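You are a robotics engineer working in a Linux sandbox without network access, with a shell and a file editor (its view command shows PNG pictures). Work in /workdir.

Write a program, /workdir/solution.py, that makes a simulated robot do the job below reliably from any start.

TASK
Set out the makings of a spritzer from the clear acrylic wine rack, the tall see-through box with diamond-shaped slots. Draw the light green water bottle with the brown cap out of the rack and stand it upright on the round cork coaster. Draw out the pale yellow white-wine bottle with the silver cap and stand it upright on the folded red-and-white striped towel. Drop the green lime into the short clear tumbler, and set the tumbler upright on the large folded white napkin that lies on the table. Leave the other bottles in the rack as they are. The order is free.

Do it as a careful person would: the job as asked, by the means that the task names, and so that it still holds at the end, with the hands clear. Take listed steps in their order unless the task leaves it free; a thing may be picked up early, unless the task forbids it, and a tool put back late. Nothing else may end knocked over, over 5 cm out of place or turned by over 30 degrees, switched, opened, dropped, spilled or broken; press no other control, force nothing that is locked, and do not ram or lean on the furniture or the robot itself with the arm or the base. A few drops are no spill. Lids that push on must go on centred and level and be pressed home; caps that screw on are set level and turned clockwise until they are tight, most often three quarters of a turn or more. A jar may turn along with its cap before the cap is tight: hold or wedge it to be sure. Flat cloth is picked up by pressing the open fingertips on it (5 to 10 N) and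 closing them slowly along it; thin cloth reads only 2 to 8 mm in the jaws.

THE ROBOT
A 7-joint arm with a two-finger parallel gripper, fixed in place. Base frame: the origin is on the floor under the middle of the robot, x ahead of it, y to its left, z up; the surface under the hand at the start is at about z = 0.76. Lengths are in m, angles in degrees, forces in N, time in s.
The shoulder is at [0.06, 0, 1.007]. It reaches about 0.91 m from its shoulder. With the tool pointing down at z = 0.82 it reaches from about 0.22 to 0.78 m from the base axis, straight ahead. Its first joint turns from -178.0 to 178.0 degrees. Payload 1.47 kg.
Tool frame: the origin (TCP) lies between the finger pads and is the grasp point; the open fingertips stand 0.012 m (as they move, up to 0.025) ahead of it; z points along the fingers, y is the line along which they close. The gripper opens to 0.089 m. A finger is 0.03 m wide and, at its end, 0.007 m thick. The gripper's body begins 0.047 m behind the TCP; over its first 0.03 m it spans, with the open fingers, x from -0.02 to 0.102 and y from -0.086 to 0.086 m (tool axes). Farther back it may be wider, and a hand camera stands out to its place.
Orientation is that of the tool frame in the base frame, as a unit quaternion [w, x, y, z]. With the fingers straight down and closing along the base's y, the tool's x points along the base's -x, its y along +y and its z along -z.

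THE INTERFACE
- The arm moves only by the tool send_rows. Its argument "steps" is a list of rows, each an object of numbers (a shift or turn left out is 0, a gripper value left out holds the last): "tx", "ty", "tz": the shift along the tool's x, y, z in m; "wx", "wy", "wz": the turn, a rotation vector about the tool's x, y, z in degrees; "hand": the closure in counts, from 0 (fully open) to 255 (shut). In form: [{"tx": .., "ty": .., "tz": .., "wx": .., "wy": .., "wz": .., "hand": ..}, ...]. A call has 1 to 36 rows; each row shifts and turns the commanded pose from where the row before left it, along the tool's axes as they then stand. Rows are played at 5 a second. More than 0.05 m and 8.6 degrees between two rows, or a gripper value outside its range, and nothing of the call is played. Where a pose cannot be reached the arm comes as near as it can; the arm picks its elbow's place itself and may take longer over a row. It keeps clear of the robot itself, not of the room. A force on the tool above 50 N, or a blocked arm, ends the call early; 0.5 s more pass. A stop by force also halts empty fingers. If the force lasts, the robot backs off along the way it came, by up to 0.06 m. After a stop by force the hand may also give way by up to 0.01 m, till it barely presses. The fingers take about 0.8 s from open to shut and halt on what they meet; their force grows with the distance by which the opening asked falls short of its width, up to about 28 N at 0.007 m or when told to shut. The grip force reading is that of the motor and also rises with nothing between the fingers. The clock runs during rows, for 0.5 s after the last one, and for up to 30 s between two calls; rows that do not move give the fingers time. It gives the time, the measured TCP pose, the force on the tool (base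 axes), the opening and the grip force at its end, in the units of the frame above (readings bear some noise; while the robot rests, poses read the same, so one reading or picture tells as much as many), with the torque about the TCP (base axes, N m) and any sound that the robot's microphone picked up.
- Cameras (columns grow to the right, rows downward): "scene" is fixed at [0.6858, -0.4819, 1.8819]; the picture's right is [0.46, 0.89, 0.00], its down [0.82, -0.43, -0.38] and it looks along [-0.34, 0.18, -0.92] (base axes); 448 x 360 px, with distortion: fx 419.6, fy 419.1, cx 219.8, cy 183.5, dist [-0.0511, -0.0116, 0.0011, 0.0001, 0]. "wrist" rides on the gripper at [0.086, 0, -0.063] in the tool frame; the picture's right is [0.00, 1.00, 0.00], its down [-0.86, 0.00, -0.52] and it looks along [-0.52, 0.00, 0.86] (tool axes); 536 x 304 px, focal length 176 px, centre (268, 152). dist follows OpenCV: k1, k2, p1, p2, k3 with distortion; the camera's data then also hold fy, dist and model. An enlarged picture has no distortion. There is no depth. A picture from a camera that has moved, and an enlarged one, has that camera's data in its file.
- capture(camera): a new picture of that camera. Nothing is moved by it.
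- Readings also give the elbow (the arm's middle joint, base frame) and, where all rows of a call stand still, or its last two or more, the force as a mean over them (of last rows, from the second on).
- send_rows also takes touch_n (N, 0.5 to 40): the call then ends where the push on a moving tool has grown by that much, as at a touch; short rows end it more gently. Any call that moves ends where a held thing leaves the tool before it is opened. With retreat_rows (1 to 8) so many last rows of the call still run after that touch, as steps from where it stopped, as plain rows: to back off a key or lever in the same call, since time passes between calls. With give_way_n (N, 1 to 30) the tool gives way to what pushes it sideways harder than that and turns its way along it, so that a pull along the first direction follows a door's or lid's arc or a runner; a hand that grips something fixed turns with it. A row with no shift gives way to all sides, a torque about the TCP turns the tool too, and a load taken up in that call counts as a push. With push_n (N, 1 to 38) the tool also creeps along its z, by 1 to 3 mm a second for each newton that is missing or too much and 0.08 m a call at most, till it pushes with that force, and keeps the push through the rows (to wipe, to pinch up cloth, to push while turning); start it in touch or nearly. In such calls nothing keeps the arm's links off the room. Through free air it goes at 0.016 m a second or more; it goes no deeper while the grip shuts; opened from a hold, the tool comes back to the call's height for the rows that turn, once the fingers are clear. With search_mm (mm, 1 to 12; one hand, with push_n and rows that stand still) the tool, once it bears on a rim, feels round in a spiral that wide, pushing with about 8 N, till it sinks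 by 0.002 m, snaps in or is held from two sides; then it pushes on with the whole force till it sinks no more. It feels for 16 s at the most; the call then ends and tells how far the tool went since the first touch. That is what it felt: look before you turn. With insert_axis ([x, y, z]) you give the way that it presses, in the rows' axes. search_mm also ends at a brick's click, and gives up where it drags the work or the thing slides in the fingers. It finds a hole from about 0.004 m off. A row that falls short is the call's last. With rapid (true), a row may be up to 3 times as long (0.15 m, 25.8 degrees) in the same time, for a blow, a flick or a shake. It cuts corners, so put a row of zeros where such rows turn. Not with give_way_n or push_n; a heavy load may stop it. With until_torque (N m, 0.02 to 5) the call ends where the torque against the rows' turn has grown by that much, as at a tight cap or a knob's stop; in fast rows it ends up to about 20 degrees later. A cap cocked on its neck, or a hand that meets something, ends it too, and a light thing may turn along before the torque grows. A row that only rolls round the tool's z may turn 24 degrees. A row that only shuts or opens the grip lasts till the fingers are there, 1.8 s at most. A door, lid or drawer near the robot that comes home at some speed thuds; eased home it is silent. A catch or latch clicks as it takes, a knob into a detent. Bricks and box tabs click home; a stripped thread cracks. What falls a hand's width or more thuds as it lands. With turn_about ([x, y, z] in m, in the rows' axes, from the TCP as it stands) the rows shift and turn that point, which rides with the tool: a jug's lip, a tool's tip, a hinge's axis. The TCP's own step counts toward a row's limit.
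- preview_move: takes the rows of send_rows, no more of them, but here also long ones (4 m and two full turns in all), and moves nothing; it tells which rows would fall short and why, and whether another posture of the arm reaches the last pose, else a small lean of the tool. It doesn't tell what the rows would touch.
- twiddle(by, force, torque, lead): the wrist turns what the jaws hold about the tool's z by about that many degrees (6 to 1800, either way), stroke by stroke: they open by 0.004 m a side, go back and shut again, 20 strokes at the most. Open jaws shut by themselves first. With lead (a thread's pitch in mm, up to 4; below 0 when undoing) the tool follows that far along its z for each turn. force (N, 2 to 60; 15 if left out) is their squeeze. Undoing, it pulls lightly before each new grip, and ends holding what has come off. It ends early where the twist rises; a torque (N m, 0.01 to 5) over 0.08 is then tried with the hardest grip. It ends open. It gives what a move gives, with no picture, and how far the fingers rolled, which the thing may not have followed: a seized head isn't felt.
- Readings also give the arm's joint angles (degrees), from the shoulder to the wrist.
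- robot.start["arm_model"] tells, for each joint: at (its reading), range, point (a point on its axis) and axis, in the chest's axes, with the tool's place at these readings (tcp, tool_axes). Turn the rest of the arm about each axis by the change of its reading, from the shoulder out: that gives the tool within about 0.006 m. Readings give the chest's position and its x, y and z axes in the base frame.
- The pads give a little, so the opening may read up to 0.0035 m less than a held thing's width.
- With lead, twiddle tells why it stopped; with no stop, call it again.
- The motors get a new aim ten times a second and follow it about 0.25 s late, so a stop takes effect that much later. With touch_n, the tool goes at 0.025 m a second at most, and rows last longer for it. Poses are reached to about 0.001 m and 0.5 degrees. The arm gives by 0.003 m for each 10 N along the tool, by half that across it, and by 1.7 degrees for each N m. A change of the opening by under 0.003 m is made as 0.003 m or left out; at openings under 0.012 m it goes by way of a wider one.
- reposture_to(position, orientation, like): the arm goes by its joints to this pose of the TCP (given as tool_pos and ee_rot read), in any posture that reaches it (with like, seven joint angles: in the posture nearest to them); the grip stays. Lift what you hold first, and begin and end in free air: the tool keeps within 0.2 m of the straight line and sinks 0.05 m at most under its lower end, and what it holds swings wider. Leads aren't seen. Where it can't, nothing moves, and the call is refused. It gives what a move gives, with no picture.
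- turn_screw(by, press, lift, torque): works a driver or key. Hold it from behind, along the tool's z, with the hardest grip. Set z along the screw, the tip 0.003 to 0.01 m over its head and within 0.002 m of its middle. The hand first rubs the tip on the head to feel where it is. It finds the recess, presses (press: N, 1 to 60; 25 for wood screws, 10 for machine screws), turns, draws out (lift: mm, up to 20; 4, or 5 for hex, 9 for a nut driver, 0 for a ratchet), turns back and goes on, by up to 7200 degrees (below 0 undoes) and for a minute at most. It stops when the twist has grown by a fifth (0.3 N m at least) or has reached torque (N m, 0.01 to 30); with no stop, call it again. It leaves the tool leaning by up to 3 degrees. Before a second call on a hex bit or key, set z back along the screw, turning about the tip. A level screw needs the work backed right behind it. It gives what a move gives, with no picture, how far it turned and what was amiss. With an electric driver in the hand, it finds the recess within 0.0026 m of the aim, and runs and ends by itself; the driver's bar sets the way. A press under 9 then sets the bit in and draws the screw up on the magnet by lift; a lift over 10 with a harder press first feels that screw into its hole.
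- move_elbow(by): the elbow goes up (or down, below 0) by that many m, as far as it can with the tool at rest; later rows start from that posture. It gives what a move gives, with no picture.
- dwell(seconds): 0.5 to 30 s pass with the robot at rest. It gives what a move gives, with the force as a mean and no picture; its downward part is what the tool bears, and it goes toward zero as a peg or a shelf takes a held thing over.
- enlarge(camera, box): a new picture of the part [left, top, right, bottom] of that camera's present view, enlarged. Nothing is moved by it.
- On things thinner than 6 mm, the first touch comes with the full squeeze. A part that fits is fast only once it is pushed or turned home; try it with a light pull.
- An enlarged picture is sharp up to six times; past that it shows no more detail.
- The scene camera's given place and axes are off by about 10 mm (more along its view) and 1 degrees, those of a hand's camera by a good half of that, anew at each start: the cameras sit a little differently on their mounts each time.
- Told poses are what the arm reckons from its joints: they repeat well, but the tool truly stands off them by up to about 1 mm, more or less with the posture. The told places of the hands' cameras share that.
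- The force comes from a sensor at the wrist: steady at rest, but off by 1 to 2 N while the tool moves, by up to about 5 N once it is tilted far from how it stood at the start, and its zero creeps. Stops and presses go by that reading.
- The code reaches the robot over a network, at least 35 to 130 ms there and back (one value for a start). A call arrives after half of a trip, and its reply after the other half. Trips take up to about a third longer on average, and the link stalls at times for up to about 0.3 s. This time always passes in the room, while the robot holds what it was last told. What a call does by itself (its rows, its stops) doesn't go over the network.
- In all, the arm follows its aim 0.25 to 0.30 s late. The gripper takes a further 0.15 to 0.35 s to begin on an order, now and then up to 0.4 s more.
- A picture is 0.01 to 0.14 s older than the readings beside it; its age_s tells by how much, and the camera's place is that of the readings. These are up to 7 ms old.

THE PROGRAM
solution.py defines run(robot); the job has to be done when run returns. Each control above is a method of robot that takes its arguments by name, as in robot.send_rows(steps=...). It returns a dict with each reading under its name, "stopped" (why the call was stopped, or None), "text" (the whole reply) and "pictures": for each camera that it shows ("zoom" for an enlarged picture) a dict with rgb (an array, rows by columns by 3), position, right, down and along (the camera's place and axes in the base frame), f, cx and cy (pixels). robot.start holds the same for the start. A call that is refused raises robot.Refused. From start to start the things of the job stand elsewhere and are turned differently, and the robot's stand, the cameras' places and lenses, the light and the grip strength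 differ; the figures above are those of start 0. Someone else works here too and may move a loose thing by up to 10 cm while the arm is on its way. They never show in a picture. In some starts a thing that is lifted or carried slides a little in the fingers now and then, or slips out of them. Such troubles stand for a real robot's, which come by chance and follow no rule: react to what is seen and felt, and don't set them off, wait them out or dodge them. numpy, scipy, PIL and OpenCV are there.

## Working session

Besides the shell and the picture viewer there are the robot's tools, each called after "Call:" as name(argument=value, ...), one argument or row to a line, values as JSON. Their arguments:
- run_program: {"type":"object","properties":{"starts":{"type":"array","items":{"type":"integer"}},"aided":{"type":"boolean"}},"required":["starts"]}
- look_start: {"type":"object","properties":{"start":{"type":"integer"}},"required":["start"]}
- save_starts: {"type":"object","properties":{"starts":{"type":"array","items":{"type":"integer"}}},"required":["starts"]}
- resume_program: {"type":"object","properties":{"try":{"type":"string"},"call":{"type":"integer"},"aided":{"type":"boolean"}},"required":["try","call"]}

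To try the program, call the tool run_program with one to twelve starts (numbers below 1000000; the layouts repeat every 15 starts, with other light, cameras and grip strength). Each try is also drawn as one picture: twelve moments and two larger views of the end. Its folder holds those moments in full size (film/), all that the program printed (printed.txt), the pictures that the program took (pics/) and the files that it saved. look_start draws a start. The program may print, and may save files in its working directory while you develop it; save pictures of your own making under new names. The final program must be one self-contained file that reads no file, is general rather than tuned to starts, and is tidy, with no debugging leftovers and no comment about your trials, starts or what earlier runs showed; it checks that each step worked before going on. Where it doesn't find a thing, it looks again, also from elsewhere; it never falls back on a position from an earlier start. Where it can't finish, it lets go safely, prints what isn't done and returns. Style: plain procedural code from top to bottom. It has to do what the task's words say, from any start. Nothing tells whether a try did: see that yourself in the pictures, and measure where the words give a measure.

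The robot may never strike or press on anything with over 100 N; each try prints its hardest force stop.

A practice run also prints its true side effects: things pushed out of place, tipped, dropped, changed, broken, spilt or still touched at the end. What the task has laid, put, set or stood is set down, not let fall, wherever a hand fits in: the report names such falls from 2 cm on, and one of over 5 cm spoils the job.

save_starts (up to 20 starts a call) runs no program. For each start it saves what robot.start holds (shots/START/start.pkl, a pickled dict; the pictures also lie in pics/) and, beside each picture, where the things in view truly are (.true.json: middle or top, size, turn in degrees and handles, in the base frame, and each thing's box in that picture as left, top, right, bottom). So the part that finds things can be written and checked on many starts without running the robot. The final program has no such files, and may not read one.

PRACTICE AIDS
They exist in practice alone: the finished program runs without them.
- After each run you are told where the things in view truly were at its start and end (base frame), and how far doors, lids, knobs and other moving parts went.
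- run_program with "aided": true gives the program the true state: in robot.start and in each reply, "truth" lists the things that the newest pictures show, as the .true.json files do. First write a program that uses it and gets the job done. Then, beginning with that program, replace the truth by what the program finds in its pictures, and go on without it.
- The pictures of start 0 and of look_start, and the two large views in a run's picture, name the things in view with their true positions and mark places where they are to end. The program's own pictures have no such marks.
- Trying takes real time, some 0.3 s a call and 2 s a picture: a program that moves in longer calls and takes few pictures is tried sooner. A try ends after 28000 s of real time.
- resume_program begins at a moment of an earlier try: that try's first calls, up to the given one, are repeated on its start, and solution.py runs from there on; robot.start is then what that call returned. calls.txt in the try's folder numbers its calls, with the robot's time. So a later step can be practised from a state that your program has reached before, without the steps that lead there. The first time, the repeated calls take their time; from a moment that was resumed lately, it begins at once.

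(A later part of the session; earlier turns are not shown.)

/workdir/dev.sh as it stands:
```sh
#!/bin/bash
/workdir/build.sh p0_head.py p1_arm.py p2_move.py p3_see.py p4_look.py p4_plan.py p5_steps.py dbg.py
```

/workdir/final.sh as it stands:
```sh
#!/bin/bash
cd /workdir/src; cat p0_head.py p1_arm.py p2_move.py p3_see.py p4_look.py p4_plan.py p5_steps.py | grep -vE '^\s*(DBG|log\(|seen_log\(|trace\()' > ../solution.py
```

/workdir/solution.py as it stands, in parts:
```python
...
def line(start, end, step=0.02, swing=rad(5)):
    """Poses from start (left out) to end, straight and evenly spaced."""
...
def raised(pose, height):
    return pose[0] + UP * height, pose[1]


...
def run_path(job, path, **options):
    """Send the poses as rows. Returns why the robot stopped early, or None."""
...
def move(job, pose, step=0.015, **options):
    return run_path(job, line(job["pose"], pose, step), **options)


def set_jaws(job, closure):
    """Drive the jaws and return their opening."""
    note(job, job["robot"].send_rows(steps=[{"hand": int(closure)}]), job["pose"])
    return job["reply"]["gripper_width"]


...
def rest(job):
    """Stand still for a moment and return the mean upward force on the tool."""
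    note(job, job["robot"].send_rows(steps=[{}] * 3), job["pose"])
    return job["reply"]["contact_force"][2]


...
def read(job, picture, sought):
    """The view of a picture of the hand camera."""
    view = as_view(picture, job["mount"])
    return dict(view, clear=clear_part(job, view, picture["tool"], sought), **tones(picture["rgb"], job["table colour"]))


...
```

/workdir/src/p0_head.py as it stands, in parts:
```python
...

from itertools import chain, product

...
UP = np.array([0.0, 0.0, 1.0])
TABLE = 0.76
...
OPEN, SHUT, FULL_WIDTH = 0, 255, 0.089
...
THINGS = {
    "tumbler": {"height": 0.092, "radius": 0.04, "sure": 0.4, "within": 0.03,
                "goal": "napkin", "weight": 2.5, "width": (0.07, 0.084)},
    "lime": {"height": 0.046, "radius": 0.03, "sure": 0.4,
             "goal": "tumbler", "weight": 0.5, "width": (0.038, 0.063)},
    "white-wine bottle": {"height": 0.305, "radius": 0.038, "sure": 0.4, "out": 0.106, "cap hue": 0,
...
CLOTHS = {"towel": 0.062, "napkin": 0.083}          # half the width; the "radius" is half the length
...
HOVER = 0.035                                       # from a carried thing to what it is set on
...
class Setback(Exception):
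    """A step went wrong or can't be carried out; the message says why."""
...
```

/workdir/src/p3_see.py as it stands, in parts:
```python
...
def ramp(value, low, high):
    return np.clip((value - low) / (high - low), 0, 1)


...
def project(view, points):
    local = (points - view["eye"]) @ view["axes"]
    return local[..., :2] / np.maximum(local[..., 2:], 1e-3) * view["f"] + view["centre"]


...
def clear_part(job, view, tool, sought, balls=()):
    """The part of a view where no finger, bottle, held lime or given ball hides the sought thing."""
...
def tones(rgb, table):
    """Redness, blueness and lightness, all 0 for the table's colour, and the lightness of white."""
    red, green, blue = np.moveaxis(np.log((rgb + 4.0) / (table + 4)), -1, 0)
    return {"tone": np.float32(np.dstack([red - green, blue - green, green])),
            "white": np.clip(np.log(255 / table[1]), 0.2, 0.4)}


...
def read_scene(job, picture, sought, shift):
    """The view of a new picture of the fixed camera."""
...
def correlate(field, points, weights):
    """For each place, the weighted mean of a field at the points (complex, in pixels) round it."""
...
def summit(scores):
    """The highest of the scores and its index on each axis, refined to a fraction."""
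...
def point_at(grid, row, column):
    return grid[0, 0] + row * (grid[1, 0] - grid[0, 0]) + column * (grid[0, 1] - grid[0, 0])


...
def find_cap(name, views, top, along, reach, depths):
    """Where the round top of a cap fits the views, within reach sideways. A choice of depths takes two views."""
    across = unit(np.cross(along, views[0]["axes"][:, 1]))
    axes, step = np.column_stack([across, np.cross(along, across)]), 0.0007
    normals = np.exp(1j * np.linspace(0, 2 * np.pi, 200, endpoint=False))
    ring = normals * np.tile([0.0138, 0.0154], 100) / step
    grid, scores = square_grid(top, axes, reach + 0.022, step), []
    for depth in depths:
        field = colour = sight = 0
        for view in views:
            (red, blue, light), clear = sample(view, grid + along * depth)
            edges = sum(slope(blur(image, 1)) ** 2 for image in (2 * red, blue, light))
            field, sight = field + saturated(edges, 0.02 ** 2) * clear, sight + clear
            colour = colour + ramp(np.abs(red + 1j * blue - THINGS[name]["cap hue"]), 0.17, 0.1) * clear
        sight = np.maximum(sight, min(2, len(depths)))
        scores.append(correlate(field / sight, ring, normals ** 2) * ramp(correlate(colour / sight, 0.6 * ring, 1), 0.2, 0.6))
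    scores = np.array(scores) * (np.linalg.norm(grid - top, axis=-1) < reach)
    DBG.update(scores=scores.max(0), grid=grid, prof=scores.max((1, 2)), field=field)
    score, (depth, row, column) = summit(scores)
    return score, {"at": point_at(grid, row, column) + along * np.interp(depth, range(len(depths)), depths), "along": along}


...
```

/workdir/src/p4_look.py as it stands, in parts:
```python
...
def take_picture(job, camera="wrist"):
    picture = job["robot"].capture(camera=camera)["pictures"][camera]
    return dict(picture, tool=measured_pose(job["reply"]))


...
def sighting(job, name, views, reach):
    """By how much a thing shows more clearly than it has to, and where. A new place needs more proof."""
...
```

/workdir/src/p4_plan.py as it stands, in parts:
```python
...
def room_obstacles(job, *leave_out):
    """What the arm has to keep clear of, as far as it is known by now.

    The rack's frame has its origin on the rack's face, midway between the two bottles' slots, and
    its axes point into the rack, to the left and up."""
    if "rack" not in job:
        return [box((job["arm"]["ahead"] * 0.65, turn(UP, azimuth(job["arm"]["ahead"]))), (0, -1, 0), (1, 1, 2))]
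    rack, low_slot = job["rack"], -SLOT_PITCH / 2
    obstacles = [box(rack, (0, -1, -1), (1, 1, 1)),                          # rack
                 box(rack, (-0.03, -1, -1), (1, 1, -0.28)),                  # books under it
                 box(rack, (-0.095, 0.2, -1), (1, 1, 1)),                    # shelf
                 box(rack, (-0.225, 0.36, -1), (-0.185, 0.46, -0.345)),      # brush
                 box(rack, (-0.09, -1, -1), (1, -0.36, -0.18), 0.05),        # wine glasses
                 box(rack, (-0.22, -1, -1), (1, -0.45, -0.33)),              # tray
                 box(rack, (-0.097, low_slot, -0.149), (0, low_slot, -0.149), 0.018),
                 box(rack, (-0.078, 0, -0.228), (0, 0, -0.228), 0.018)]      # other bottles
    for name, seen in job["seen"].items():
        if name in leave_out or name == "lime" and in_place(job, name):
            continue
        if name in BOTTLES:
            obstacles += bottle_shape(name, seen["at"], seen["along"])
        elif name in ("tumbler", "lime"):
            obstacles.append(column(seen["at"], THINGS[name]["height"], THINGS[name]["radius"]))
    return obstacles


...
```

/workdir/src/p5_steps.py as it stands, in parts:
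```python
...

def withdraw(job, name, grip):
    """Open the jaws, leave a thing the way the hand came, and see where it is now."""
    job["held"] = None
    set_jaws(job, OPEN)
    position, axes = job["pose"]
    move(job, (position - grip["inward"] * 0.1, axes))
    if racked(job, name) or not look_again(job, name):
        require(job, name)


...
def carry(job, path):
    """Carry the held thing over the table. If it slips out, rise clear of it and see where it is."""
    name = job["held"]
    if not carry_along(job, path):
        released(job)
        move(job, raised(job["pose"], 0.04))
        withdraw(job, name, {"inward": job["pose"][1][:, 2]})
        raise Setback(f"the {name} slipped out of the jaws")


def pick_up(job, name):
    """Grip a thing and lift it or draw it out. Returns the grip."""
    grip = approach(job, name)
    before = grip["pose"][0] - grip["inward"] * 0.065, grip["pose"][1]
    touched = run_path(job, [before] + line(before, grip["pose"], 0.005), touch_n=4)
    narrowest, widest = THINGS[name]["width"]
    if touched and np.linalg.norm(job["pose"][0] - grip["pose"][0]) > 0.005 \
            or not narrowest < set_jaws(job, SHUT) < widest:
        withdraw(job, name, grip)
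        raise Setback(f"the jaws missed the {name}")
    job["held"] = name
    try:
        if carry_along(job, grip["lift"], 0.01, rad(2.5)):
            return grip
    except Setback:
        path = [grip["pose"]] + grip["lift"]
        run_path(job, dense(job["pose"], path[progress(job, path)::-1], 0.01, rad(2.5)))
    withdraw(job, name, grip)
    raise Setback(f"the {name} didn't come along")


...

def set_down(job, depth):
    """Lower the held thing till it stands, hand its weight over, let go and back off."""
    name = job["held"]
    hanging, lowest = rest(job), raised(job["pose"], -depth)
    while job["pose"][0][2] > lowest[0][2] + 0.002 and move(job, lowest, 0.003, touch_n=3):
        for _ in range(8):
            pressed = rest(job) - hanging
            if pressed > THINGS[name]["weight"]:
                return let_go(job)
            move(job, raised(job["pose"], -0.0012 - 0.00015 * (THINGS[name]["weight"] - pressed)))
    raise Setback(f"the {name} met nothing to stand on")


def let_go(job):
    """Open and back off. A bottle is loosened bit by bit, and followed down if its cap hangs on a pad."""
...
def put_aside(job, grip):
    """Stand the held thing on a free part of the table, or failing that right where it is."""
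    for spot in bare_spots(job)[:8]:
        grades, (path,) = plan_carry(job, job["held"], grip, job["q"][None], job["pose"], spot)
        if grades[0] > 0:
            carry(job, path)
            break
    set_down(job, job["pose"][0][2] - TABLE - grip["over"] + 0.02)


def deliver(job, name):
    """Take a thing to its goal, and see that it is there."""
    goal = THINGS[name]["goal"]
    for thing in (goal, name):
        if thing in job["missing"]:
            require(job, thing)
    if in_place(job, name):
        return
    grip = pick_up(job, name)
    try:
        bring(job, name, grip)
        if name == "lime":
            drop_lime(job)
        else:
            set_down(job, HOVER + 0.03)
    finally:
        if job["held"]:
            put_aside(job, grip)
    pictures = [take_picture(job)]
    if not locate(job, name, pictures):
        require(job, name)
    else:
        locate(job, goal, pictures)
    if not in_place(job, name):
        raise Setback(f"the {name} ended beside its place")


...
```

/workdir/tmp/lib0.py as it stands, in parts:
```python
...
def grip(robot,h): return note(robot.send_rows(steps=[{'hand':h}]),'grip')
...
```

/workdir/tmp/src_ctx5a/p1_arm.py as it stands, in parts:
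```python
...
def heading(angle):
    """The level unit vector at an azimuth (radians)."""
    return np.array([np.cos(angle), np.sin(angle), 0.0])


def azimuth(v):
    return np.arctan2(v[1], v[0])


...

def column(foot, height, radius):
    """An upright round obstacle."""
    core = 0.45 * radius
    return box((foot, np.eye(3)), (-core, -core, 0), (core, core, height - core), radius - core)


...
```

```bash
cd /workdir; python - <<'E'
def sub(f,a,b,n=1):
    s=open('src/'+f).read(); assert s.count(a)==n,(f,a,s.count(a)); open('src/'+f,'w').write(s.replace(a,b))
sub('p0_head.py','from itertools import chain, product','from contextlib import suppress\nfrom itertools import chain, product')
sub('p5_steps.py','def withdraw(job, name, grip):','def withdraw(job, name, inward):')
sub('p5_steps.py','(position - grip["inward"] * 0.1, axes)','(position - inward * 0.1, axes)')
sub('p5_steps.py','withdraw(job, name, {"inward": job["pose"][1][:, 2]})','withdraw(job, name, job["pose"][1][:, 2])')
sub('p5_steps.py','withdraw(job, name, grip)','withdraw(job, name, grip["inward"])',2)
sub('p5_steps.py','''    touched = run_path(job, [before] + line(before, grip["pose"], 0.005), touch_n=4)
    narrowest, widest = THINGS[name]["width"]
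    if touched and np.linalg.norm(job["pose"][0] - grip["pose"][0]) > 0.005 \\
            or not narrowest < set_jaws(job, SHUT) < widest:
''','''    run_path(job, [before] + line(before, grip["pose"], 0.005), touch_n=4)
    narrowest, widest = THINGS[name]["width"]
    if np.linalg.norm(job["pose"][0] - grip["pose"][0]) > 0.005 or not narrowest < set_jaws(job, SHUT) < widest:
''')
sub('p5_steps.py','''def set_down(job, depth):
    """Lower the held thing till it stands, hand its weight over, let go and back off."""
    name = job["held"]
    hanging, lowest = rest(job), raised(job["pose"], -depth)
''','''def lower(job, depth):
    """Lower the held thing by depth at most, till it stands with its whole weight. Returns whether it does."""
    weight, hanging, lowest = THINGS[job["held"]]["weight"], rest(job), raised(job["pose"], -depth)
''')
sub('p5_steps.py','''            if pressed > THINGS[name]["weight"]:
                return let_go(job)
            move(job, raised(job["pose"], -0.0012 - 0.00015 * (THINGS[name]["weight"] - pressed)))
    raise Setback(f"the {name} met nothing to stand on")
''','''            if pressed > weight:
                return True
            move(job, raised(job["pose"], -0.0012 - 0.00015 * (weight - pressed)))
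    return False
''')
sub('p5_steps.py','''        if grades[0] > 0:
            carry(job, path)
            break
    set_down(job, job["pose"][0][2] - TABLE - grip["over"] + 0.02)
''','''        if grades[0] > 0:
            with suppress(Setback):
                carry(job, path)
            break
    if job["held"]:
        lower(job, job["pose"][0][2] - TABLE - grip["over"] + 0.02)
        let_go(job)
''')
sub('p5_steps.py','''        else:
            set_down(job, HOVER + 0.03)
''','''        elif lower(job, HOVER + 0.03):
            let_go(job)
        else:
            raise Setback(f"the {name} met nothing to stand on")
''')
E
./final.sh; awk 'length>120{print FNR": "$0}' solution.py
```

```text
479:     return dict(view, clear=clear_part(job, view, picture["tool"], sought), **tones(picture["rgb"], job["table colour"]))
567:         return (square.real * CLOTHS[name] + 1j * square.imag * radius) * np.exp(1j * angle), normals * np.exp(1j * angle)
655:         scores.append(correlate(field / sight, ring, normals ** 2) * ramp(correlate(colour / sight, 0.6 * ring, 1), 0.2, 0.6))
658:     return score, {"at": point_at(grid, row, column) + along * np.interp(depth, range(len(depths)), depths), "along": along}
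762:         other, place = sighting(job, name, [read_scene(job, take_picture(job, "scene"), name, job["scene shift"])], reach)
813:     return cv2.remap(clear_part(job, view, pose, name), np.float32(project(view, points)), None, cv2.INTER_LINEAR).mean()
1068:         path.append((centre + heading(azimuth(first) + sweep * share) * radius + UP * height, spin.as_matrix() @ start[1]))
```

```bash
cd /workdir; python - <<'E'
def sub(f,a,b,n=1):
    s=open('src/'+f).read(); assert s.count(a)==n,(f,a,s.count(a)); open('src/'+f,'w').write(s.replace(a,b))
sub('p3_see.py','''    return dict(view, clear=clear_part(job, view, picture["tool"], sought), **tones(picture["rgb"], job["table colour"]))
''','''    clear = clear_part(job, view, picture["tool"], sought)
    return dict(view, clear=clear, **tones(picture["rgb"], job["table colour"]))
''')
sub('p3_see.py','''        return (square.real * CLOTHS[name] + 1j * square.imag * radius) * np.exp(1j * angle), normals * np.exp(1j * angle)
''','''        points = square.real * CLOTHS[name] + 1j * square.imag * radius
        return points * np.exp(1j * angle), normals * np.exp(1j * angle)
''')
sub('p3_see.py','''        scores.append(correlate(field / sight, ring, normals ** 2) * ramp(correlate(colour / sight, 0.6 * ring, 1), 0.2, 0.6))
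''','''        coloured = ramp(correlate(colour / sight, 0.6 * ring, 1), 0.2, 0.6)
        scores.append(correlate(field / sight, ring, normals ** 2) * coloured)
''')
sub('p3_see.py','''    score, (depth, row, column) = summit(scores)
    return score, {"at": point_at(grid, row, column) + along * np.interp(depth, range(len(depths)), depths), "along": along}
''','''    score, (layer, row, column) = summit(scores)
    depth = np.interp(layer, range(len(depths)), depths)
    return score, {"at": point_at(grid, row, column) + along * depth, "along": along}
''')
sub('p4_look.py','''        other, place = sighting(job, name, [read_scene(job, take_picture(job, "scene"), name, job["scene shift"])], reach)
''','''        view = read_scene(job, take_picture(job, "scene"), name, job["scene shift"])
        other, place = sighting(job, name, [view], reach)
''')
sub('p4_look.py','''    return cv2.remap(clear_part(job, view, pose, name), np.float32(project(view, points)), None, cv2.INTER_LINEAR).mean()
''','''    pixels = np.float32(project(view, points))
    return cv2.remap(clear_part(job, view, pose, name), pixels, None, cv2.INTER_LINEAR).mean()
''')
sub('p4_plan.py','''        path.append((centre + heading(azimuth(first) + sweep * share) * radius + UP * height, spin.as_matrix() @ start[1]))
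''','''        point = centre + heading(azimuth(first) + sweep * share) * radius + UP * height
        path.append((point, spin.as_matrix() @ start[1]))
''')
# the name "column" is a function of the program; keep pixel columns apart from it
sub('p1_arm.py','def column(foot, height, radius):','def pillar(foot, height, radius):')
sub('p4_plan.py','obstacles.append(column(','obstacles.append(pillar(',2)
E
./dev.sh; sed -n '/^# -* handling/,$p' src/p5_steps.py | sed -n '60,230p'
```

```text
    for _ in range(10):
        stopped = run_path(job, dense(job["pose"], path, step, swing))
        if job["reply"]["gripper_width"] < THINGS[job["held"]]["width"][0] - 0.008:
            return False
        if not stopped:
            return True
        if "left the tool" not in stopped:
            break
        path = path[progress(job, path):]
    raise Setback(f"the arm was stopped while it carried the {job['held']}")


def carry(job, path):
    """Carry the held thing over the table. If it slips out, rise clear of it and see where it is."""
    name = job["held"]
    if not carry_along(job, path):
        released(job)
        move(job, raised(job["pose"], 0.04))
        withdraw(job, name, job["pose"][1][:, 2])
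        raise Setback(f"the {name} slipped out of the jaws")


def pick_up(job, name):
    """Grip a thing and lift it or draw it out. Returns the grip."""
    grip = approach(job, name)
    before = grip["pose"][0] - grip["inward"] * 0.065, grip["pose"][1]
    run_path(job, [before] + line(before, grip["pose"], 0.005), touch_n=4)
    narrowest, widest = THINGS[name]["width"]
    if np.linalg.norm(job["pose"][0] - grip["pose"][0]) > 0.005 or not narrowest < set_jaws(job, SHUT) < widest:
        withdraw(job, name, grip["inward"])
        raise Setback(f"the jaws missed the {name}")
    job["held"] = name
    try:
        if carry_along(job, grip["lift"], 0.01, rad(2.5)):
            return grip
    except Setback:
        path = [grip["pose"]] + grip["lift"]
        run_path(job, dense(job["pose"], path[progress(job, path)::-1], 0.01, rad(2.5)))
    withdraw(job, name, grip["inward"])
    raise Setback(f"the {name} didn't come along")


def bring(job, name, grip):
    """Carry the held thing to a little above its goal, with a look at the goal as late as it shows."""
    goal = THINGS[name]["goal"]
    for _ in range(4):
        grades, (path,) = plan_carry(job, name, grip, job["q"][None], job["pose"], goal_spot(job, name))
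        if grades[0] <= 0:
            raise Setback(f"the arm has no way to take the {name} to the {goal}")
        sight = np.array([in_sight(job, pose, goal) for pose in path])
        last = np.flatnonzero(sight >= min(0.65, sight.max()))[-1]
        log('carry', grades, last, sight[::3], sight[last])
        carry(job, path[:last + 1])
        planned = job["seen"][goal]["at"]
        if not look_again(job, goal) and sight[last] > 0.6:
            carry(job, [raised(job["pose"], 0.06)])
            if not look_again(job, goal):
                job["missing"].add(goal)
                raise Setback(f"the {goal} is gone")
        elif apart(job["seen"][goal]["at"], planned) < 0.012:
            end = goal_spot(job, name) + UP * (grip["over"] + HOVER), path[-1][1]
            return carry(job, path[last + 1:-1] + [end])
    raise Setback(f"the {goal} doesn't stay where it is seen")


def lower(job, depth):
    """Lower the held thing by depth at most, till it stands with its whole weight. Returns whether it does."""
    weight, hanging, lowest = THINGS[job["held"]]["weight"], rest(job), raised(job["pose"], -depth)
    while job["pose"][0][2] > lowest[0][2] + 0.002 and move(job, lowest, 0.003, touch_n=3):
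        for _ in range(8):
            pressed = rest(job) - hanging
            if pressed > weight:
                return True
            move(job, raised(job["pose"], -0.0012 - 0.00015 * (weight - pressed)))
    return False


def let_go(job):
    """Open and back off. A bottle is loosened bit by bit, and followed down if its cap hangs on a pad."""
    standing = job["reply"]["contact_force"][2]
    for _ in range(3 if job["held"] in BOTTLES else 0):
        loosen(job, 0.008)
        for _ in range(3):
            if job["reply"]["contact_force"][2] < standing - 4:
                move(job, raised(job["pose"], -0.004))
    released(job)
    set_jaws(job, OPEN)
    move(job, backed_off(job["pose"], 0.08))


def drop_lime(job):
    """Lower the lime into the tumbler's mouth till the fingertips are just above the rim, and let it fall."""
    above = job["pose"]
    if move(job, raised(above, -HOVER), 0.004, touch_n=2.5):
        move(job, above)
        raise Setback("the lime met the tumbler's rim")
    loosen(job, 0.016)
    released(job)
    move(job, raised(above, 0.04))
    set_jaws(job, OPEN)


def put_aside(job, grip):
    """Stand the held thing on a free part of the table, or failing that right where it is."""
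    for spot in bare_spots(job)[:8]:
        grades, (path,) = plan_carry(job, job["held"], grip, job["q"][None], job["pose"], spot)
        if grades[0] > 0:
            with suppress(Setback):
                carry(job, path)
            break
    if job["held"]:
        lower(job, job["pose"][0][2] - TABLE - grip["over"] + 0.02)
        let_go(job)


def deliver(job, name):
    """Take a thing to its goal, and see that it is there."""
    goal = THINGS[name]["goal"]
    for thing in (goal, name):
        if thing in job["missing"]:
            require(job, thing)
    if in_place(job, name):
        return
    grip = pick_up(job, name)
    try:
        bring(job, name, grip)
        if name == "lime":
            drop_lime(job)
        elif lower(job, HOVER + 0.03):
            let_go(job)
        else:
            raise Setback(f"the {name} met nothing to stand on")
    finally:
        if job["held"]:
            put_aside(job, grip)
    pictures = [take_picture(job)]
    if not locate(job, name, pictures):
        require(job, name)
    else:
        locate(job, goal, pictures)
    if not in_place(job, name):
        raise Setback(f"the {name} ended beside its place")


def run(robot):
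    job = {"robot": robot, "arm": arm_model(robot.start), "mount": np.zeros(6),
           "seen": {}, "missing": set(THINGS), "held": None, "seed": 0}
    note(job, robot.start, measured_pose(robot.start))
    try:
        survey(job)
        for _ in range(3):
            for name in ORDER:
                for _ in range(3):
                    try:
                        deliver(job, name)
                    except Setback as trouble:
                        print(f"Setback: {trouble}.")
            inspect(job)
            if all(in_place(job, name) for name in ORDER):
                break
    except Setback as trouble:
        print(f"Given up: {trouble}.")
    for name in ORDER:
        if not in_place(job, name):
            print(f"Not done: the {name} is not at the {THINGS[name]['goal']}.")
```

Call:
run_program(
  starts=[47,48,49,50,51,52,53,54,55,56,57,58],
  aided=true,
)

```text
start 47: the program ran to its end; ended at 244 s after 104 calls; force stops 0; side effects: none; picture: runs/029_start47/film.png
truly, at the start (base frame, m): mineral water bottle middle [0.542, -0.654, 1.128], turned 45.0 degrees; coaster middle [0.377, -0.405, 0.763], turned -137.0 degrees; lime middle [0.58, -0.372, 0.783], turned -174.0 degrees; tumbler middle [0.387, -0.013, 0.806], turned 160.0 degrees; folded napkin middle [0.252, -0.235, 0.763], turned 138.0 degrees; white wine bottle middle [0.652, -0.547, 1.128], turned 45.0 degrees; folded tea towel middle [0.161, -0.589, 0.768], turned -135.0 degrees; screw cap middle [0.549, -0.445, 1.127], turned 45.0 degrees; screw cap middle [0.447, -0.559, 1.127], turned 45.0 degrees; foil capsule middle [0.453, -0.565, 0.979], turned 45.0 degrees; screw cap middle [0.508, -0.512, 0.9], turned 45.0 degrees; acrylic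 wine rack middle [0.632, -0.636, 1.072], turned -135.0 degrees; black-labelled wine bottle middle [0.541, -0.653, 0.979], turned 45.0 degrees; booklet middle [0.703, -0.451, 0.855], turned -45.0 degrees; wine list middle [0.698, -0.467, 0.855], its own corners [[0.634, -0.402, 0.764], [0.763, -0.531, 0.764], [0.765, -0.529, 0.946], [0.636, -0.4, 0.946]], 4% lying open; booklet middle [0.717, -0.446, 0.855], turned -45.0 degrees
truly, at the end (base frame, m): mineral water bottle middle [0.381, -0.401, 0.906], turned 43.0 degrees; coaster middle [0.378, -0.405, 0.763], turned -137.0 degrees; lime middle [0.25, -0.24, 0.806], turned -140.0 degrees; tumbler middle [0.255, -0.236, 0.812], turned 140.0 degrees; folded napkin middle [0.252, -0.235, 0.763], turned 138.0 degrees; white wine bottle middle [0.153, -0.588, 0.923], turned 11.0 degrees; folded tea towel middle [0.161, -0.589, 0.766], turned -135.0 degrees; screw cap middle [0.381, -0.401, 1.04], turned 43.0 degrees; bottle opener middle [0.796, -0.336, 1.247], turned -60.0 degrees; foil capsule middle [0.452, -0.564, 0.979], turned 45.0 degrees; screw cap middle [0.508, -0.512, 0.9], turned 45.0 degrees

start 48: the program ran to its end; ended at 235 s after 105 calls; force stops 0; side effects: none; picture: runs/029_start48/film.png
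truly, at the start (base frame, m): mineral water bottle middle [0.613, -0.654, 1.128], turned 45.0 degrees; coaster middle [0.4, -0.489, 0.763], turned 38.0 degrees; lime middle [0.68, -0.206, 0.783], turned -91.0 degrees; tumbler middle [0.573, -0.105, 0.806], turned -96.0 degrees; folded napkin middle [0.439, -0.25, 0.763], turned -113.0 degrees; white wine bottle middle [0.722, -0.547, 1.128], turned 45.0 degrees; folded tea towel middle [0.232, -0.589, 0.768], turned -135.0 degrees
truly, at the end (base frame, m): mineral water bottle middle [0.4, -0.49, 0.906], turned 47.0 degrees; coaster middle [0.399, -0.488, 0.763], turned 38.0 degrees; lime middle [0.443, -0.247, 0.803], turned -95.0 degrees; tumbler middle [0.44, -0.25, 0.812], turned -96.0 degrees; folded napkin middle [0.439, -0.25, 0.763], turned -113.0 degrees; white wine bottle middle [0.225, -0.587, 0.923], turned 3.0 degrees; folded tea towel middle [0.232, -0.589, 0.766], turned -135.0 degrees; screw cap middle [0.4, -0.49, 1.04], turned 47.0 degrees; foil capsule middle [0.523, -0.564, 0.979], turned 45.0 degrees

start 49: the program ran to its end; ended at 231 s after 105 calls; force stops 0; side effects: none; picture: runs/029_start49/film.png
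truly, at the start (base frame, m): mineral water bottle middle [0.683, -0.654, 1.128], turned 45.0 degrees; coaster middle [0.239, -0.348, 0.763], turned -73.0 degrees; lime middle [0.723, -0.303, 0.783], turned 99.0 degrees; tumbler middle [0.735, -0.119, 0.806], turned 137.0 degrees; folded napkin middle [0.545, -0.375, 0.763], turned -85.0 degrees; white wine bottle middle [0.793, -0.547, 1.128], turned 45.0 degrees; folded tea towel middle [0.302, -0.589, 0.768], turned -135.0 degrees; screw cap middle [0.691, -0.445, 1.127], turned 45.0 degrees; screw cap middle [0.589, -0.559, 1.127], turned 45.0 degrees; foil capsule middle [0.594, -0.565, 0.979], turned 45.0 degrees; screw cap middle [0.649, -0.512, 0.9], turned 45.0 degrees
truly, at the end (base frame, m): mineral water bottle middle [0.233, -0.343, 0.906], turned 43.0 degrees; coaster middle [0.24, -0.349, 0.763], turned -73.0 degrees; lime middle [0.543, -0.37, 0.804], turned 104.0 degrees; tumbler middle [0.545, -0.374, 0.812], turned 137.0 degrees; folded napkin middle [0.545, -0.375, 0.763], turned -85.0 degrees; white wine bottle middle [0.299, -0.591, 0.923], turned 3.0 degrees; folded tea towel middle [0.302, -0.589, 0.766], turned -135.0 degrees; screw cap middle [0.233, -0.342, 1.04], turned 43.0 degrees

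start 50: the program ran to its end; ended at 244 s after 104 calls; force stops 0; side effects: none; picture: runs/029_start50/film.png
truly, at the start (base frame, m): mineral water bottle middle [0.507, -0.69, 1.128], turned 45.0 degrees; coaster middle [0.383, -0.54, 0.763], turned 172.0 degrees; lime middle [0.506, -0.316, 0.783], turned 59.0 degrees; tumbler middle [0.606, -0.054, 0.806], turned 75.0 degrees; folded napkin middle [0.206, -0.322, 0.763], turned 60.0 degrees; white wine bottle middle [0.616, -0.583, 1.128], turned 45.0 degrees; folded tea towel middle [0.125, -0.624, 0.768], turned -135.0 degrees; screw cap middle [0.412, -0.595, 1.127], turned 45.0 degrees; foil capsule middle [0.417, -0.6, 0.979], turned 45.0 degrees; screw cap middle [0.514, -0.48, 1.127], turned 45.0 degrees; screw cap middle [0.472, -0.547, 0.9], turned 45.0 degrees; wine glass middle [0.212, -0.792, 0.862], turned -135.0 degrees; black-labelled wine bottle middle [0.506, -0.689, 0.979], turned 45.0 degrees; acrylic wine rack middle [0.597, -0.671, 1.072], turned -135.0 degrees
truly, at the end (base frame, m): mineral water bottle middle [0.377, -0.532, 0.906], turned 66.0 degrees; coaster middle [0.383, -0.54, 0.763], turned 172.0 degrees; lime middle [0.213, -0.322, 0.802], turned 72.0 degrees; tumbler middle [0.205, -0.32, 0.812], turned 135.0 degrees; folded napkin middle [0.206, -0.322, 0.763], turned 60.0 degrees; white wine bottle middle [0.127, -0.622, 0.923], turned -16.0 degrees; folded tea towel middle [0.125, -0.624, 0.766], turned -135.0 degrees; bottle opener middle [0.76, -0.371, 1.247], turned -60.0 degrees; screw cap middle [0.377, -0.532, 1.04], turned 66.0 degrees

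start 51: the program ran to its end; ended at 234 s after 104 calls; force stops 0; side effects: none; picture: runs/029_start51/film.png
truly, at the start (base frame, m): mineral water bottle middle [0.683, -0.654, 1.128], turned 45.0 degrees; coaster middle [0.504, -0.535, 0.763], turned -160.0 degrees; lime middle [0.746, -0.227, 0.783], turned -80.0 degrees; tumbler middle [0.565, -0.091, 0.806], turned -84.0 degrees; folded napkin middle [0.389, -0.211, 0.763], turned 2.0 degrees; white wine bottle middle [0.793, -0.547, 1.128], turned 45.0 degrees; folded tea towel middle [0.302, -0.589, 0.768], turned -135.0 degrees; screw cap middle [0.589, -0.559, 1.127], turned 45.0 degrees; foil capsule middle [0.594, -0.565, 0.979], turned 45.0 degrees; screw cap middle [0.691, -0.445, 1.127], turned 45.0 degrees
truly, at the end (base frame, m): mineral water bottle middle [0.506, -0.535, 0.906], turned 127.0 degrees; coaster middle [0.504, -0.536, 0.763], turned -160.0 degrees; lime middle [0.397, -0.207, 0.803], turned -100.0 degrees; tumbler middle [0.389, -0.21, 0.812], turned -65.0 degrees; folded napkin middle [0.389, -0.211, 0.763], turned 2.0 degrees; white wine bottle middle [0.296, -0.588, 0.923], turned 6.0 degrees; folded tea towel middle [0.302, -0.589, 0.766], turned -135.0 degrees; screw cap middle [0.506, -0.535, 1.04], turned 127.0 degrees

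start 52: the program ran to its end; ended at 231 s after 102 calls; force stops 0; side effects: none; picture: runs/029_start52/film.png
truly, at the start (base frame, m): mineral water bottle middle [0.648, -0.689, 1.128], turned 45.0 degrees; coaster middle [0.418, -0.593, 0.763], turned 55.0 degrees; lime middle [0.638, -0.208, 0.783], turned 104.0 degrees; tumbler middle [0.634, -0.058, 0.806], turned 24.0 degrees; folded napkin middle [0.332, -0.338, 0.763], turned -118.0 degrees; white wine bottle middle [0.758, -0.583, 1.128], turned 45.0 degrees; folded tea towel middle [0.267, -0.624, 0.768], turned -135.0 degrees; screw cap middle [0.655, -0.48, 1.127], turned 45.0 degrees
truly, at the end (base frame, m): mineral water bottle middle [0.418, -0.598, 0.906], turned 67.0 degrees; coaster middle [0.417, -0.593, 0.763], turned 55.0 degrees; lime middle [0.338, -0.339, 0.802], turned 81.0 degrees; tumbler middle [0.332, -0.338, 0.812], turned 42.0 degrees; folded napkin middle [0.332, -0.338, 0.763], turned -118.0 degrees; white wine bottle middle [0.268, -0.626, 0.923], turned -23.0 degrees; folded tea towel middle [0.267, -0.624, 0.766], turned -135.0 degrees

start 53: the program ran to its end; ended at 260 s after 110 calls; force stops 0; side effects: none; picture: runs/029_start53/film.png
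truly, at the start (base frame, m): mineral water bottle middle [0.613, -0.725, 1.128], turned 45.0 degrees; coaster middle [0.4, -0.69, 0.763], turned -93.0 degrees; lime middle [0.438, -0.273, 0.783], turned -24.0 degrees; tumbler middle [0.674, -0.118, 0.806], turned 116.0 degrees; folded napkin middle [0.296, -0.497, 0.763], turned -77.0 degrees; white wine bottle middle [0.722, -0.618, 1.128], turned 45.0 degrees; folded tea towel middle [0.231, -0.66, 0.772], turned -135.0 degrees; screw cap middle [0.62, -0.516, 1.127], turned 45.0 degrees
truly, at the end (base frame, m): mineral water bottle middle [0.399, -0.692, 0.906], turned 85.0 degrees; coaster middle [0.4, -0.689, 0.763], turned -93.0 degrees; lime middle [0.292, -0.498, 0.802], turned -23.0 degrees; tumbler middle [0.295, -0.498, 0.812], turned 116.0 degrees; folded napkin middle [0.296, -0.497, 0.763], turned -77.0 degrees; white wine bottle middle [0.233, -0.663, 0.927], turned -15.0 degrees; folded tea towel middle [0.231, -0.66, 0.77], turned -135.0 degrees; screw cap middle [0.229, -0.668, 1.071], turned -15.0 degrees; screw cap middle [0.399, -0.692, 1.04], turned 85.0 degrees; foil capsule middle [0.523, -0.635, 0.979], turned 45.0 degrees; wine glass middle [0.318, -0.827, 0.862], turned -135.0 degrees; screw cap middle [0.578, -0.582, 0.9], turned 45.0 degrees; cocktail napkin middle [0.65, -0.765, 1.321], its own corners [[0.648, -0.692, 1.319], [0.646, -0.692, 1.32], [0.646, -0.694, 1.32], [0.649, -0.694, 1.321]], 26% lying open; marble board middle [0.692, -0.724, 1.312], turned -133.0 degrees; black-labelled wine bottle middle [0.612, -0.724, 0.979], turned 45.0 degrees; acrylic wine rack middle [0.703, -0.706, 1.072], turned -135.0 degrees

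start 54: the program ran to its end; ended at 233 s after 107 calls; force stops 0; side effects: none; picture: runs/029_start54/film.png
truly, at the start (base frame, m): mineral water bottle middle [0.648, -0.619, 1.128], turned 45.0 degrees; coaster middle [0.241, -0.415, 0.763], turned -11.0 degrees; lime middle [0.656, -0.283, 0.783], turned -2.0 degrees; tumbler middle [0.688, -0.046, 0.806], turned 14.0 degrees; folded napkin middle [0.402, -0.172, 0.763], turned 95.0 degrees; white wine bottle middle [0.758, -0.512, 1.128], turned 45.0 degrees; folded tea towel middle [0.267, -0.554, 0.771], turned -135.0 degrees; screw cap middle [0.553, -0.524, 1.127], turned 45.0 degrees; foil capsule middle [0.559, -0.529, 0.979], turned 45.0 degrees; screw cap middle [0.655, -0.41, 1.127], turned 45.0 degrees
truly, at the end (base frame, m): mineral water bottle middle [0.23, -0.396, 0.906], turned 46.0 degrees; coaster middle [0.242, -0.415, 0.763], turned -12.0 degrees; lime middle [0.409, -0.178, 0.802], turned 42.0 degrees; tumbler middle [0.404, -0.174, 0.812], turned 34.0 degrees; folded napkin middle [0.402, -0.172, 0.763], turned 95.0 degrees; white wine bottle middle [0.276, -0.562, 0.925], turned 5.0 degrees; folded tea towel middle [0.267, -0.554, 0.769], turned -135.0 degrees; screw cap middle [0.231, -0.396, 1.04], turned 46.0 degrees

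start 55: the program ran to its end; ended at 262 s after 107 calls; force stops 0; side effects: none; picture: runs/029_start55/film.png
truly, at the start (base frame, m): mineral water bottle middle [0.896, 0.07, 1.128], turned 90.0 degrees; coaster middle [0.727, -0.058, 0.763], turned -33.0 degrees; lime middle [0.518, 0.528, 0.783], turned 171.0 degrees; tumbler middle [0.617, 0.276, 0.806], turned 36.0 degrees; folded napkin middle [0.4, 0.12, 0.763], turned -42.0 degrees; white wine bottle middle [0.898, 0.223, 1.128], turned 90.0 degrees; folded tea towel middle [0.58, -0.153, 0.768], turned -90.0 degrees; screw cap middle [0.753, 0.223, 1.127], turned 90.0 degrees; screw cap middle [0.762, 0.07, 1.127], turned 90.0 degrees
truly, at the end (base frame, m): mineral water bottle middle [0.728, -0.063, 0.906], turned 111.0 degrees; coaster middle [0.726, -0.057, 0.763], turned -33.0 degrees; lime middle [0.402, 0.124, 0.802], turned -180.0 degrees; tumbler middle [0.4, 0.119, 0.812], turned -24.0 degrees; folded napkin middle [0.4, 0.12, 0.763], turned -42.0 degrees; white wine bottle middle [0.576, -0.151, 0.923], turned 90.0 degrees; folded tea towel middle [0.58, -0.153, 0.766], turned -90.0 degrees; foil capsule middle [0.769, 0.07, 0.979], turned 90.0 degrees

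start 56: the program ran to its end; ended at 225 s after 105 calls; force stops 0; side effects: none; picture: runs/029_start56/film.png
truly, at the start (base frame, m): mineral water bottle middle [0.507, -0.689, 1.128], turned 45.0 degrees; coaster middle [0.207, -0.484, 0.763], turned 137.0 degrees; lime middle [0.624, -0.302, 0.783], turned 101.0 degrees; tumbler middle [0.375, -0.13, 0.806], turned 5.0 degrees; folded napkin middle [0.451, -0.359, 0.763], turned -88.0 degrees; white wine bottle middle [0.616, -0.583, 1.128], turned 45.0 degrees; folded tea towel middle [0.126, -0.624, 0.768], turned -135.0 degrees; screw cap middle [0.514, -0.48, 1.127], turned 45.0 degrees; screw cap middle [0.412, -0.595, 1.127], turned 45.0 degrees; foil capsule middle [0.417, -0.6, 0.979], turned 45.0 degrees; screw cap middle [0.473, -0.547, 0.9], turned 45.0 degrees; bottle stopper middle [0.778, -0.332, 1.009], turned -147.0 degrees; acrylic wine rack middle [0.597, -0.671, 1.072], turned -135.0 degrees
truly, at the end (base frame, m): mineral water bottle middle [0.214, -0.481, 0.906], turned 27.0 degrees; coaster middle [0.206, -0.485, 0.763], turned 137.0 degrees; lime middle [0.446, -0.355, 0.806], turned 99.0 degrees; tumbler middle [0.452, -0.358, 0.812], turned 5.0 degrees; folded napkin middle [0.451, -0.359, 0.763], turned -88.0 degrees; white wine bottle middle [0.126, -0.628, 0.923], turned -11.0 degrees; folded tea towel middle [0.126, -0.624, 0.766], turned -135.0 degrees; screw cap middle [0.214, -0.481, 1.04], turned 27.0 degrees; foil capsule middle [0.417, -0.6, 0.979], turned 45.0 degrees; screw cap middle [0.472, -0.547, 0.9], turned 45.0 degrees

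start 57: the program ran to its end; ended at 242 s after 108 calls; force stops 0; side effects: none; picture: runs/029_start57/film.png
truly, at the start (base frame, m): mineral water bottle middle [0.507, -0.689, 1.128], turned 45.0 degrees; coaster middle [0.052, -0.539, 0.763], turned 153.0 degrees; lime middle [0.446, -0.308, 0.783], turned 95.0 degrees; tumbler middle [0.45, -0.064, 0.806], turned 40.0 degrees; folded napkin middle [0.198, -0.281, 0.763], turned -81.0 degrees; white wine bottle middle [0.616, -0.583, 1.128], turned 45.0 degrees; folded tea towel middle [0.126, -0.624, 0.772], turned -135.0 degrees; screw cap middle [0.412, -0.595, 1.127], turned 45.0 degrees; screw cap middle [0.514, -0.48, 1.127], turned 45.0 degrees; foil capsule middle [0.417, -0.6, 0.979], turned 45.0 degrees; screw cap middle [0.473, -0.547, 0.9], turned 45.0 degrees
truly, at the end (base frame, m): mineral water bottle middle [0.034, -0.525, 0.906], turned 45.0 degrees; coaster middle [0.052, -0.536, 0.763], turned 153.0 degrees; lime middle [0.199, -0.28, 0.802], turned 103.0 degrees; tumbler middle [0.198, -0.282, 0.812], turned 60.0 degrees; folded napkin middle [0.198, -0.281, 0.763], turned -81.0 degrees; white wine bottle middle [0.142, -0.644, 0.925], turned -18.0 degrees; folded tea towel middle [0.126, -0.622, 0.769], turned -136.0 degrees; foil capsule middle [0.417, -0.6, 0.979], turned 45.0 degrees; screw cap middle [0.472, -0.547, 0.9], turned 45.0 degrees

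start 58: the program ran to its end; ended at 249 s after 112 calls; force stops 0; side effects: none; picture: runs/029_start58/film.png
truly, at the start (base frame, m): mineral water bottle middle [0.613, -0.654, 1.128], turned 45.0 degrees; coaster middle [0.455, -0.52, 0.763], turned 35.0 degrees; lime middle [0.755, -0.251, 0.783], turned -53.0 degrees; tumbler middle [0.515, -0.005, 0.806], turned -140.0 degrees; folded napkin middle [0.385, -0.24, 0.763], turned 22.0 degrees; white wine bottle middle [0.722, -0.547, 1.128], turned 45.0 degrees; folded tea towel middle [0.232, -0.589, 0.768], turned -135.0 degrees
truly, at the end (base frame, m): mineral water bottle middle [0.462, -0.516, 0.906], turned 148.0 degrees; coaster middle [0.455, -0.521, 0.763], turned 35.0 degrees; lime middle [0.396, -0.237, 0.806], turned -131.0 degrees; tumbler middle [0.387, -0.239, 0.812], turned -142.0 degrees; folded napkin middle [0.385, -0.24, 0.763], turned 22.0 degrees; white wine bottle middle [0.23, -0.583, 0.923], turned -1.0 degrees; folded tea towel middle [0.232, -0.589, 0.766], turned -135.0 degrees; bottle opener middle [0.866, -0.336, 1.247], turned -60.0 degrees; screw cap middle [0.462, -0.516, 1.04], turned 148.0 degrees
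truly, parts that move: power and volume knob turns from 0 (shut) to 240 (open) degrees: 0 at the start, 0 to 0 on the way, 0 at the end
```

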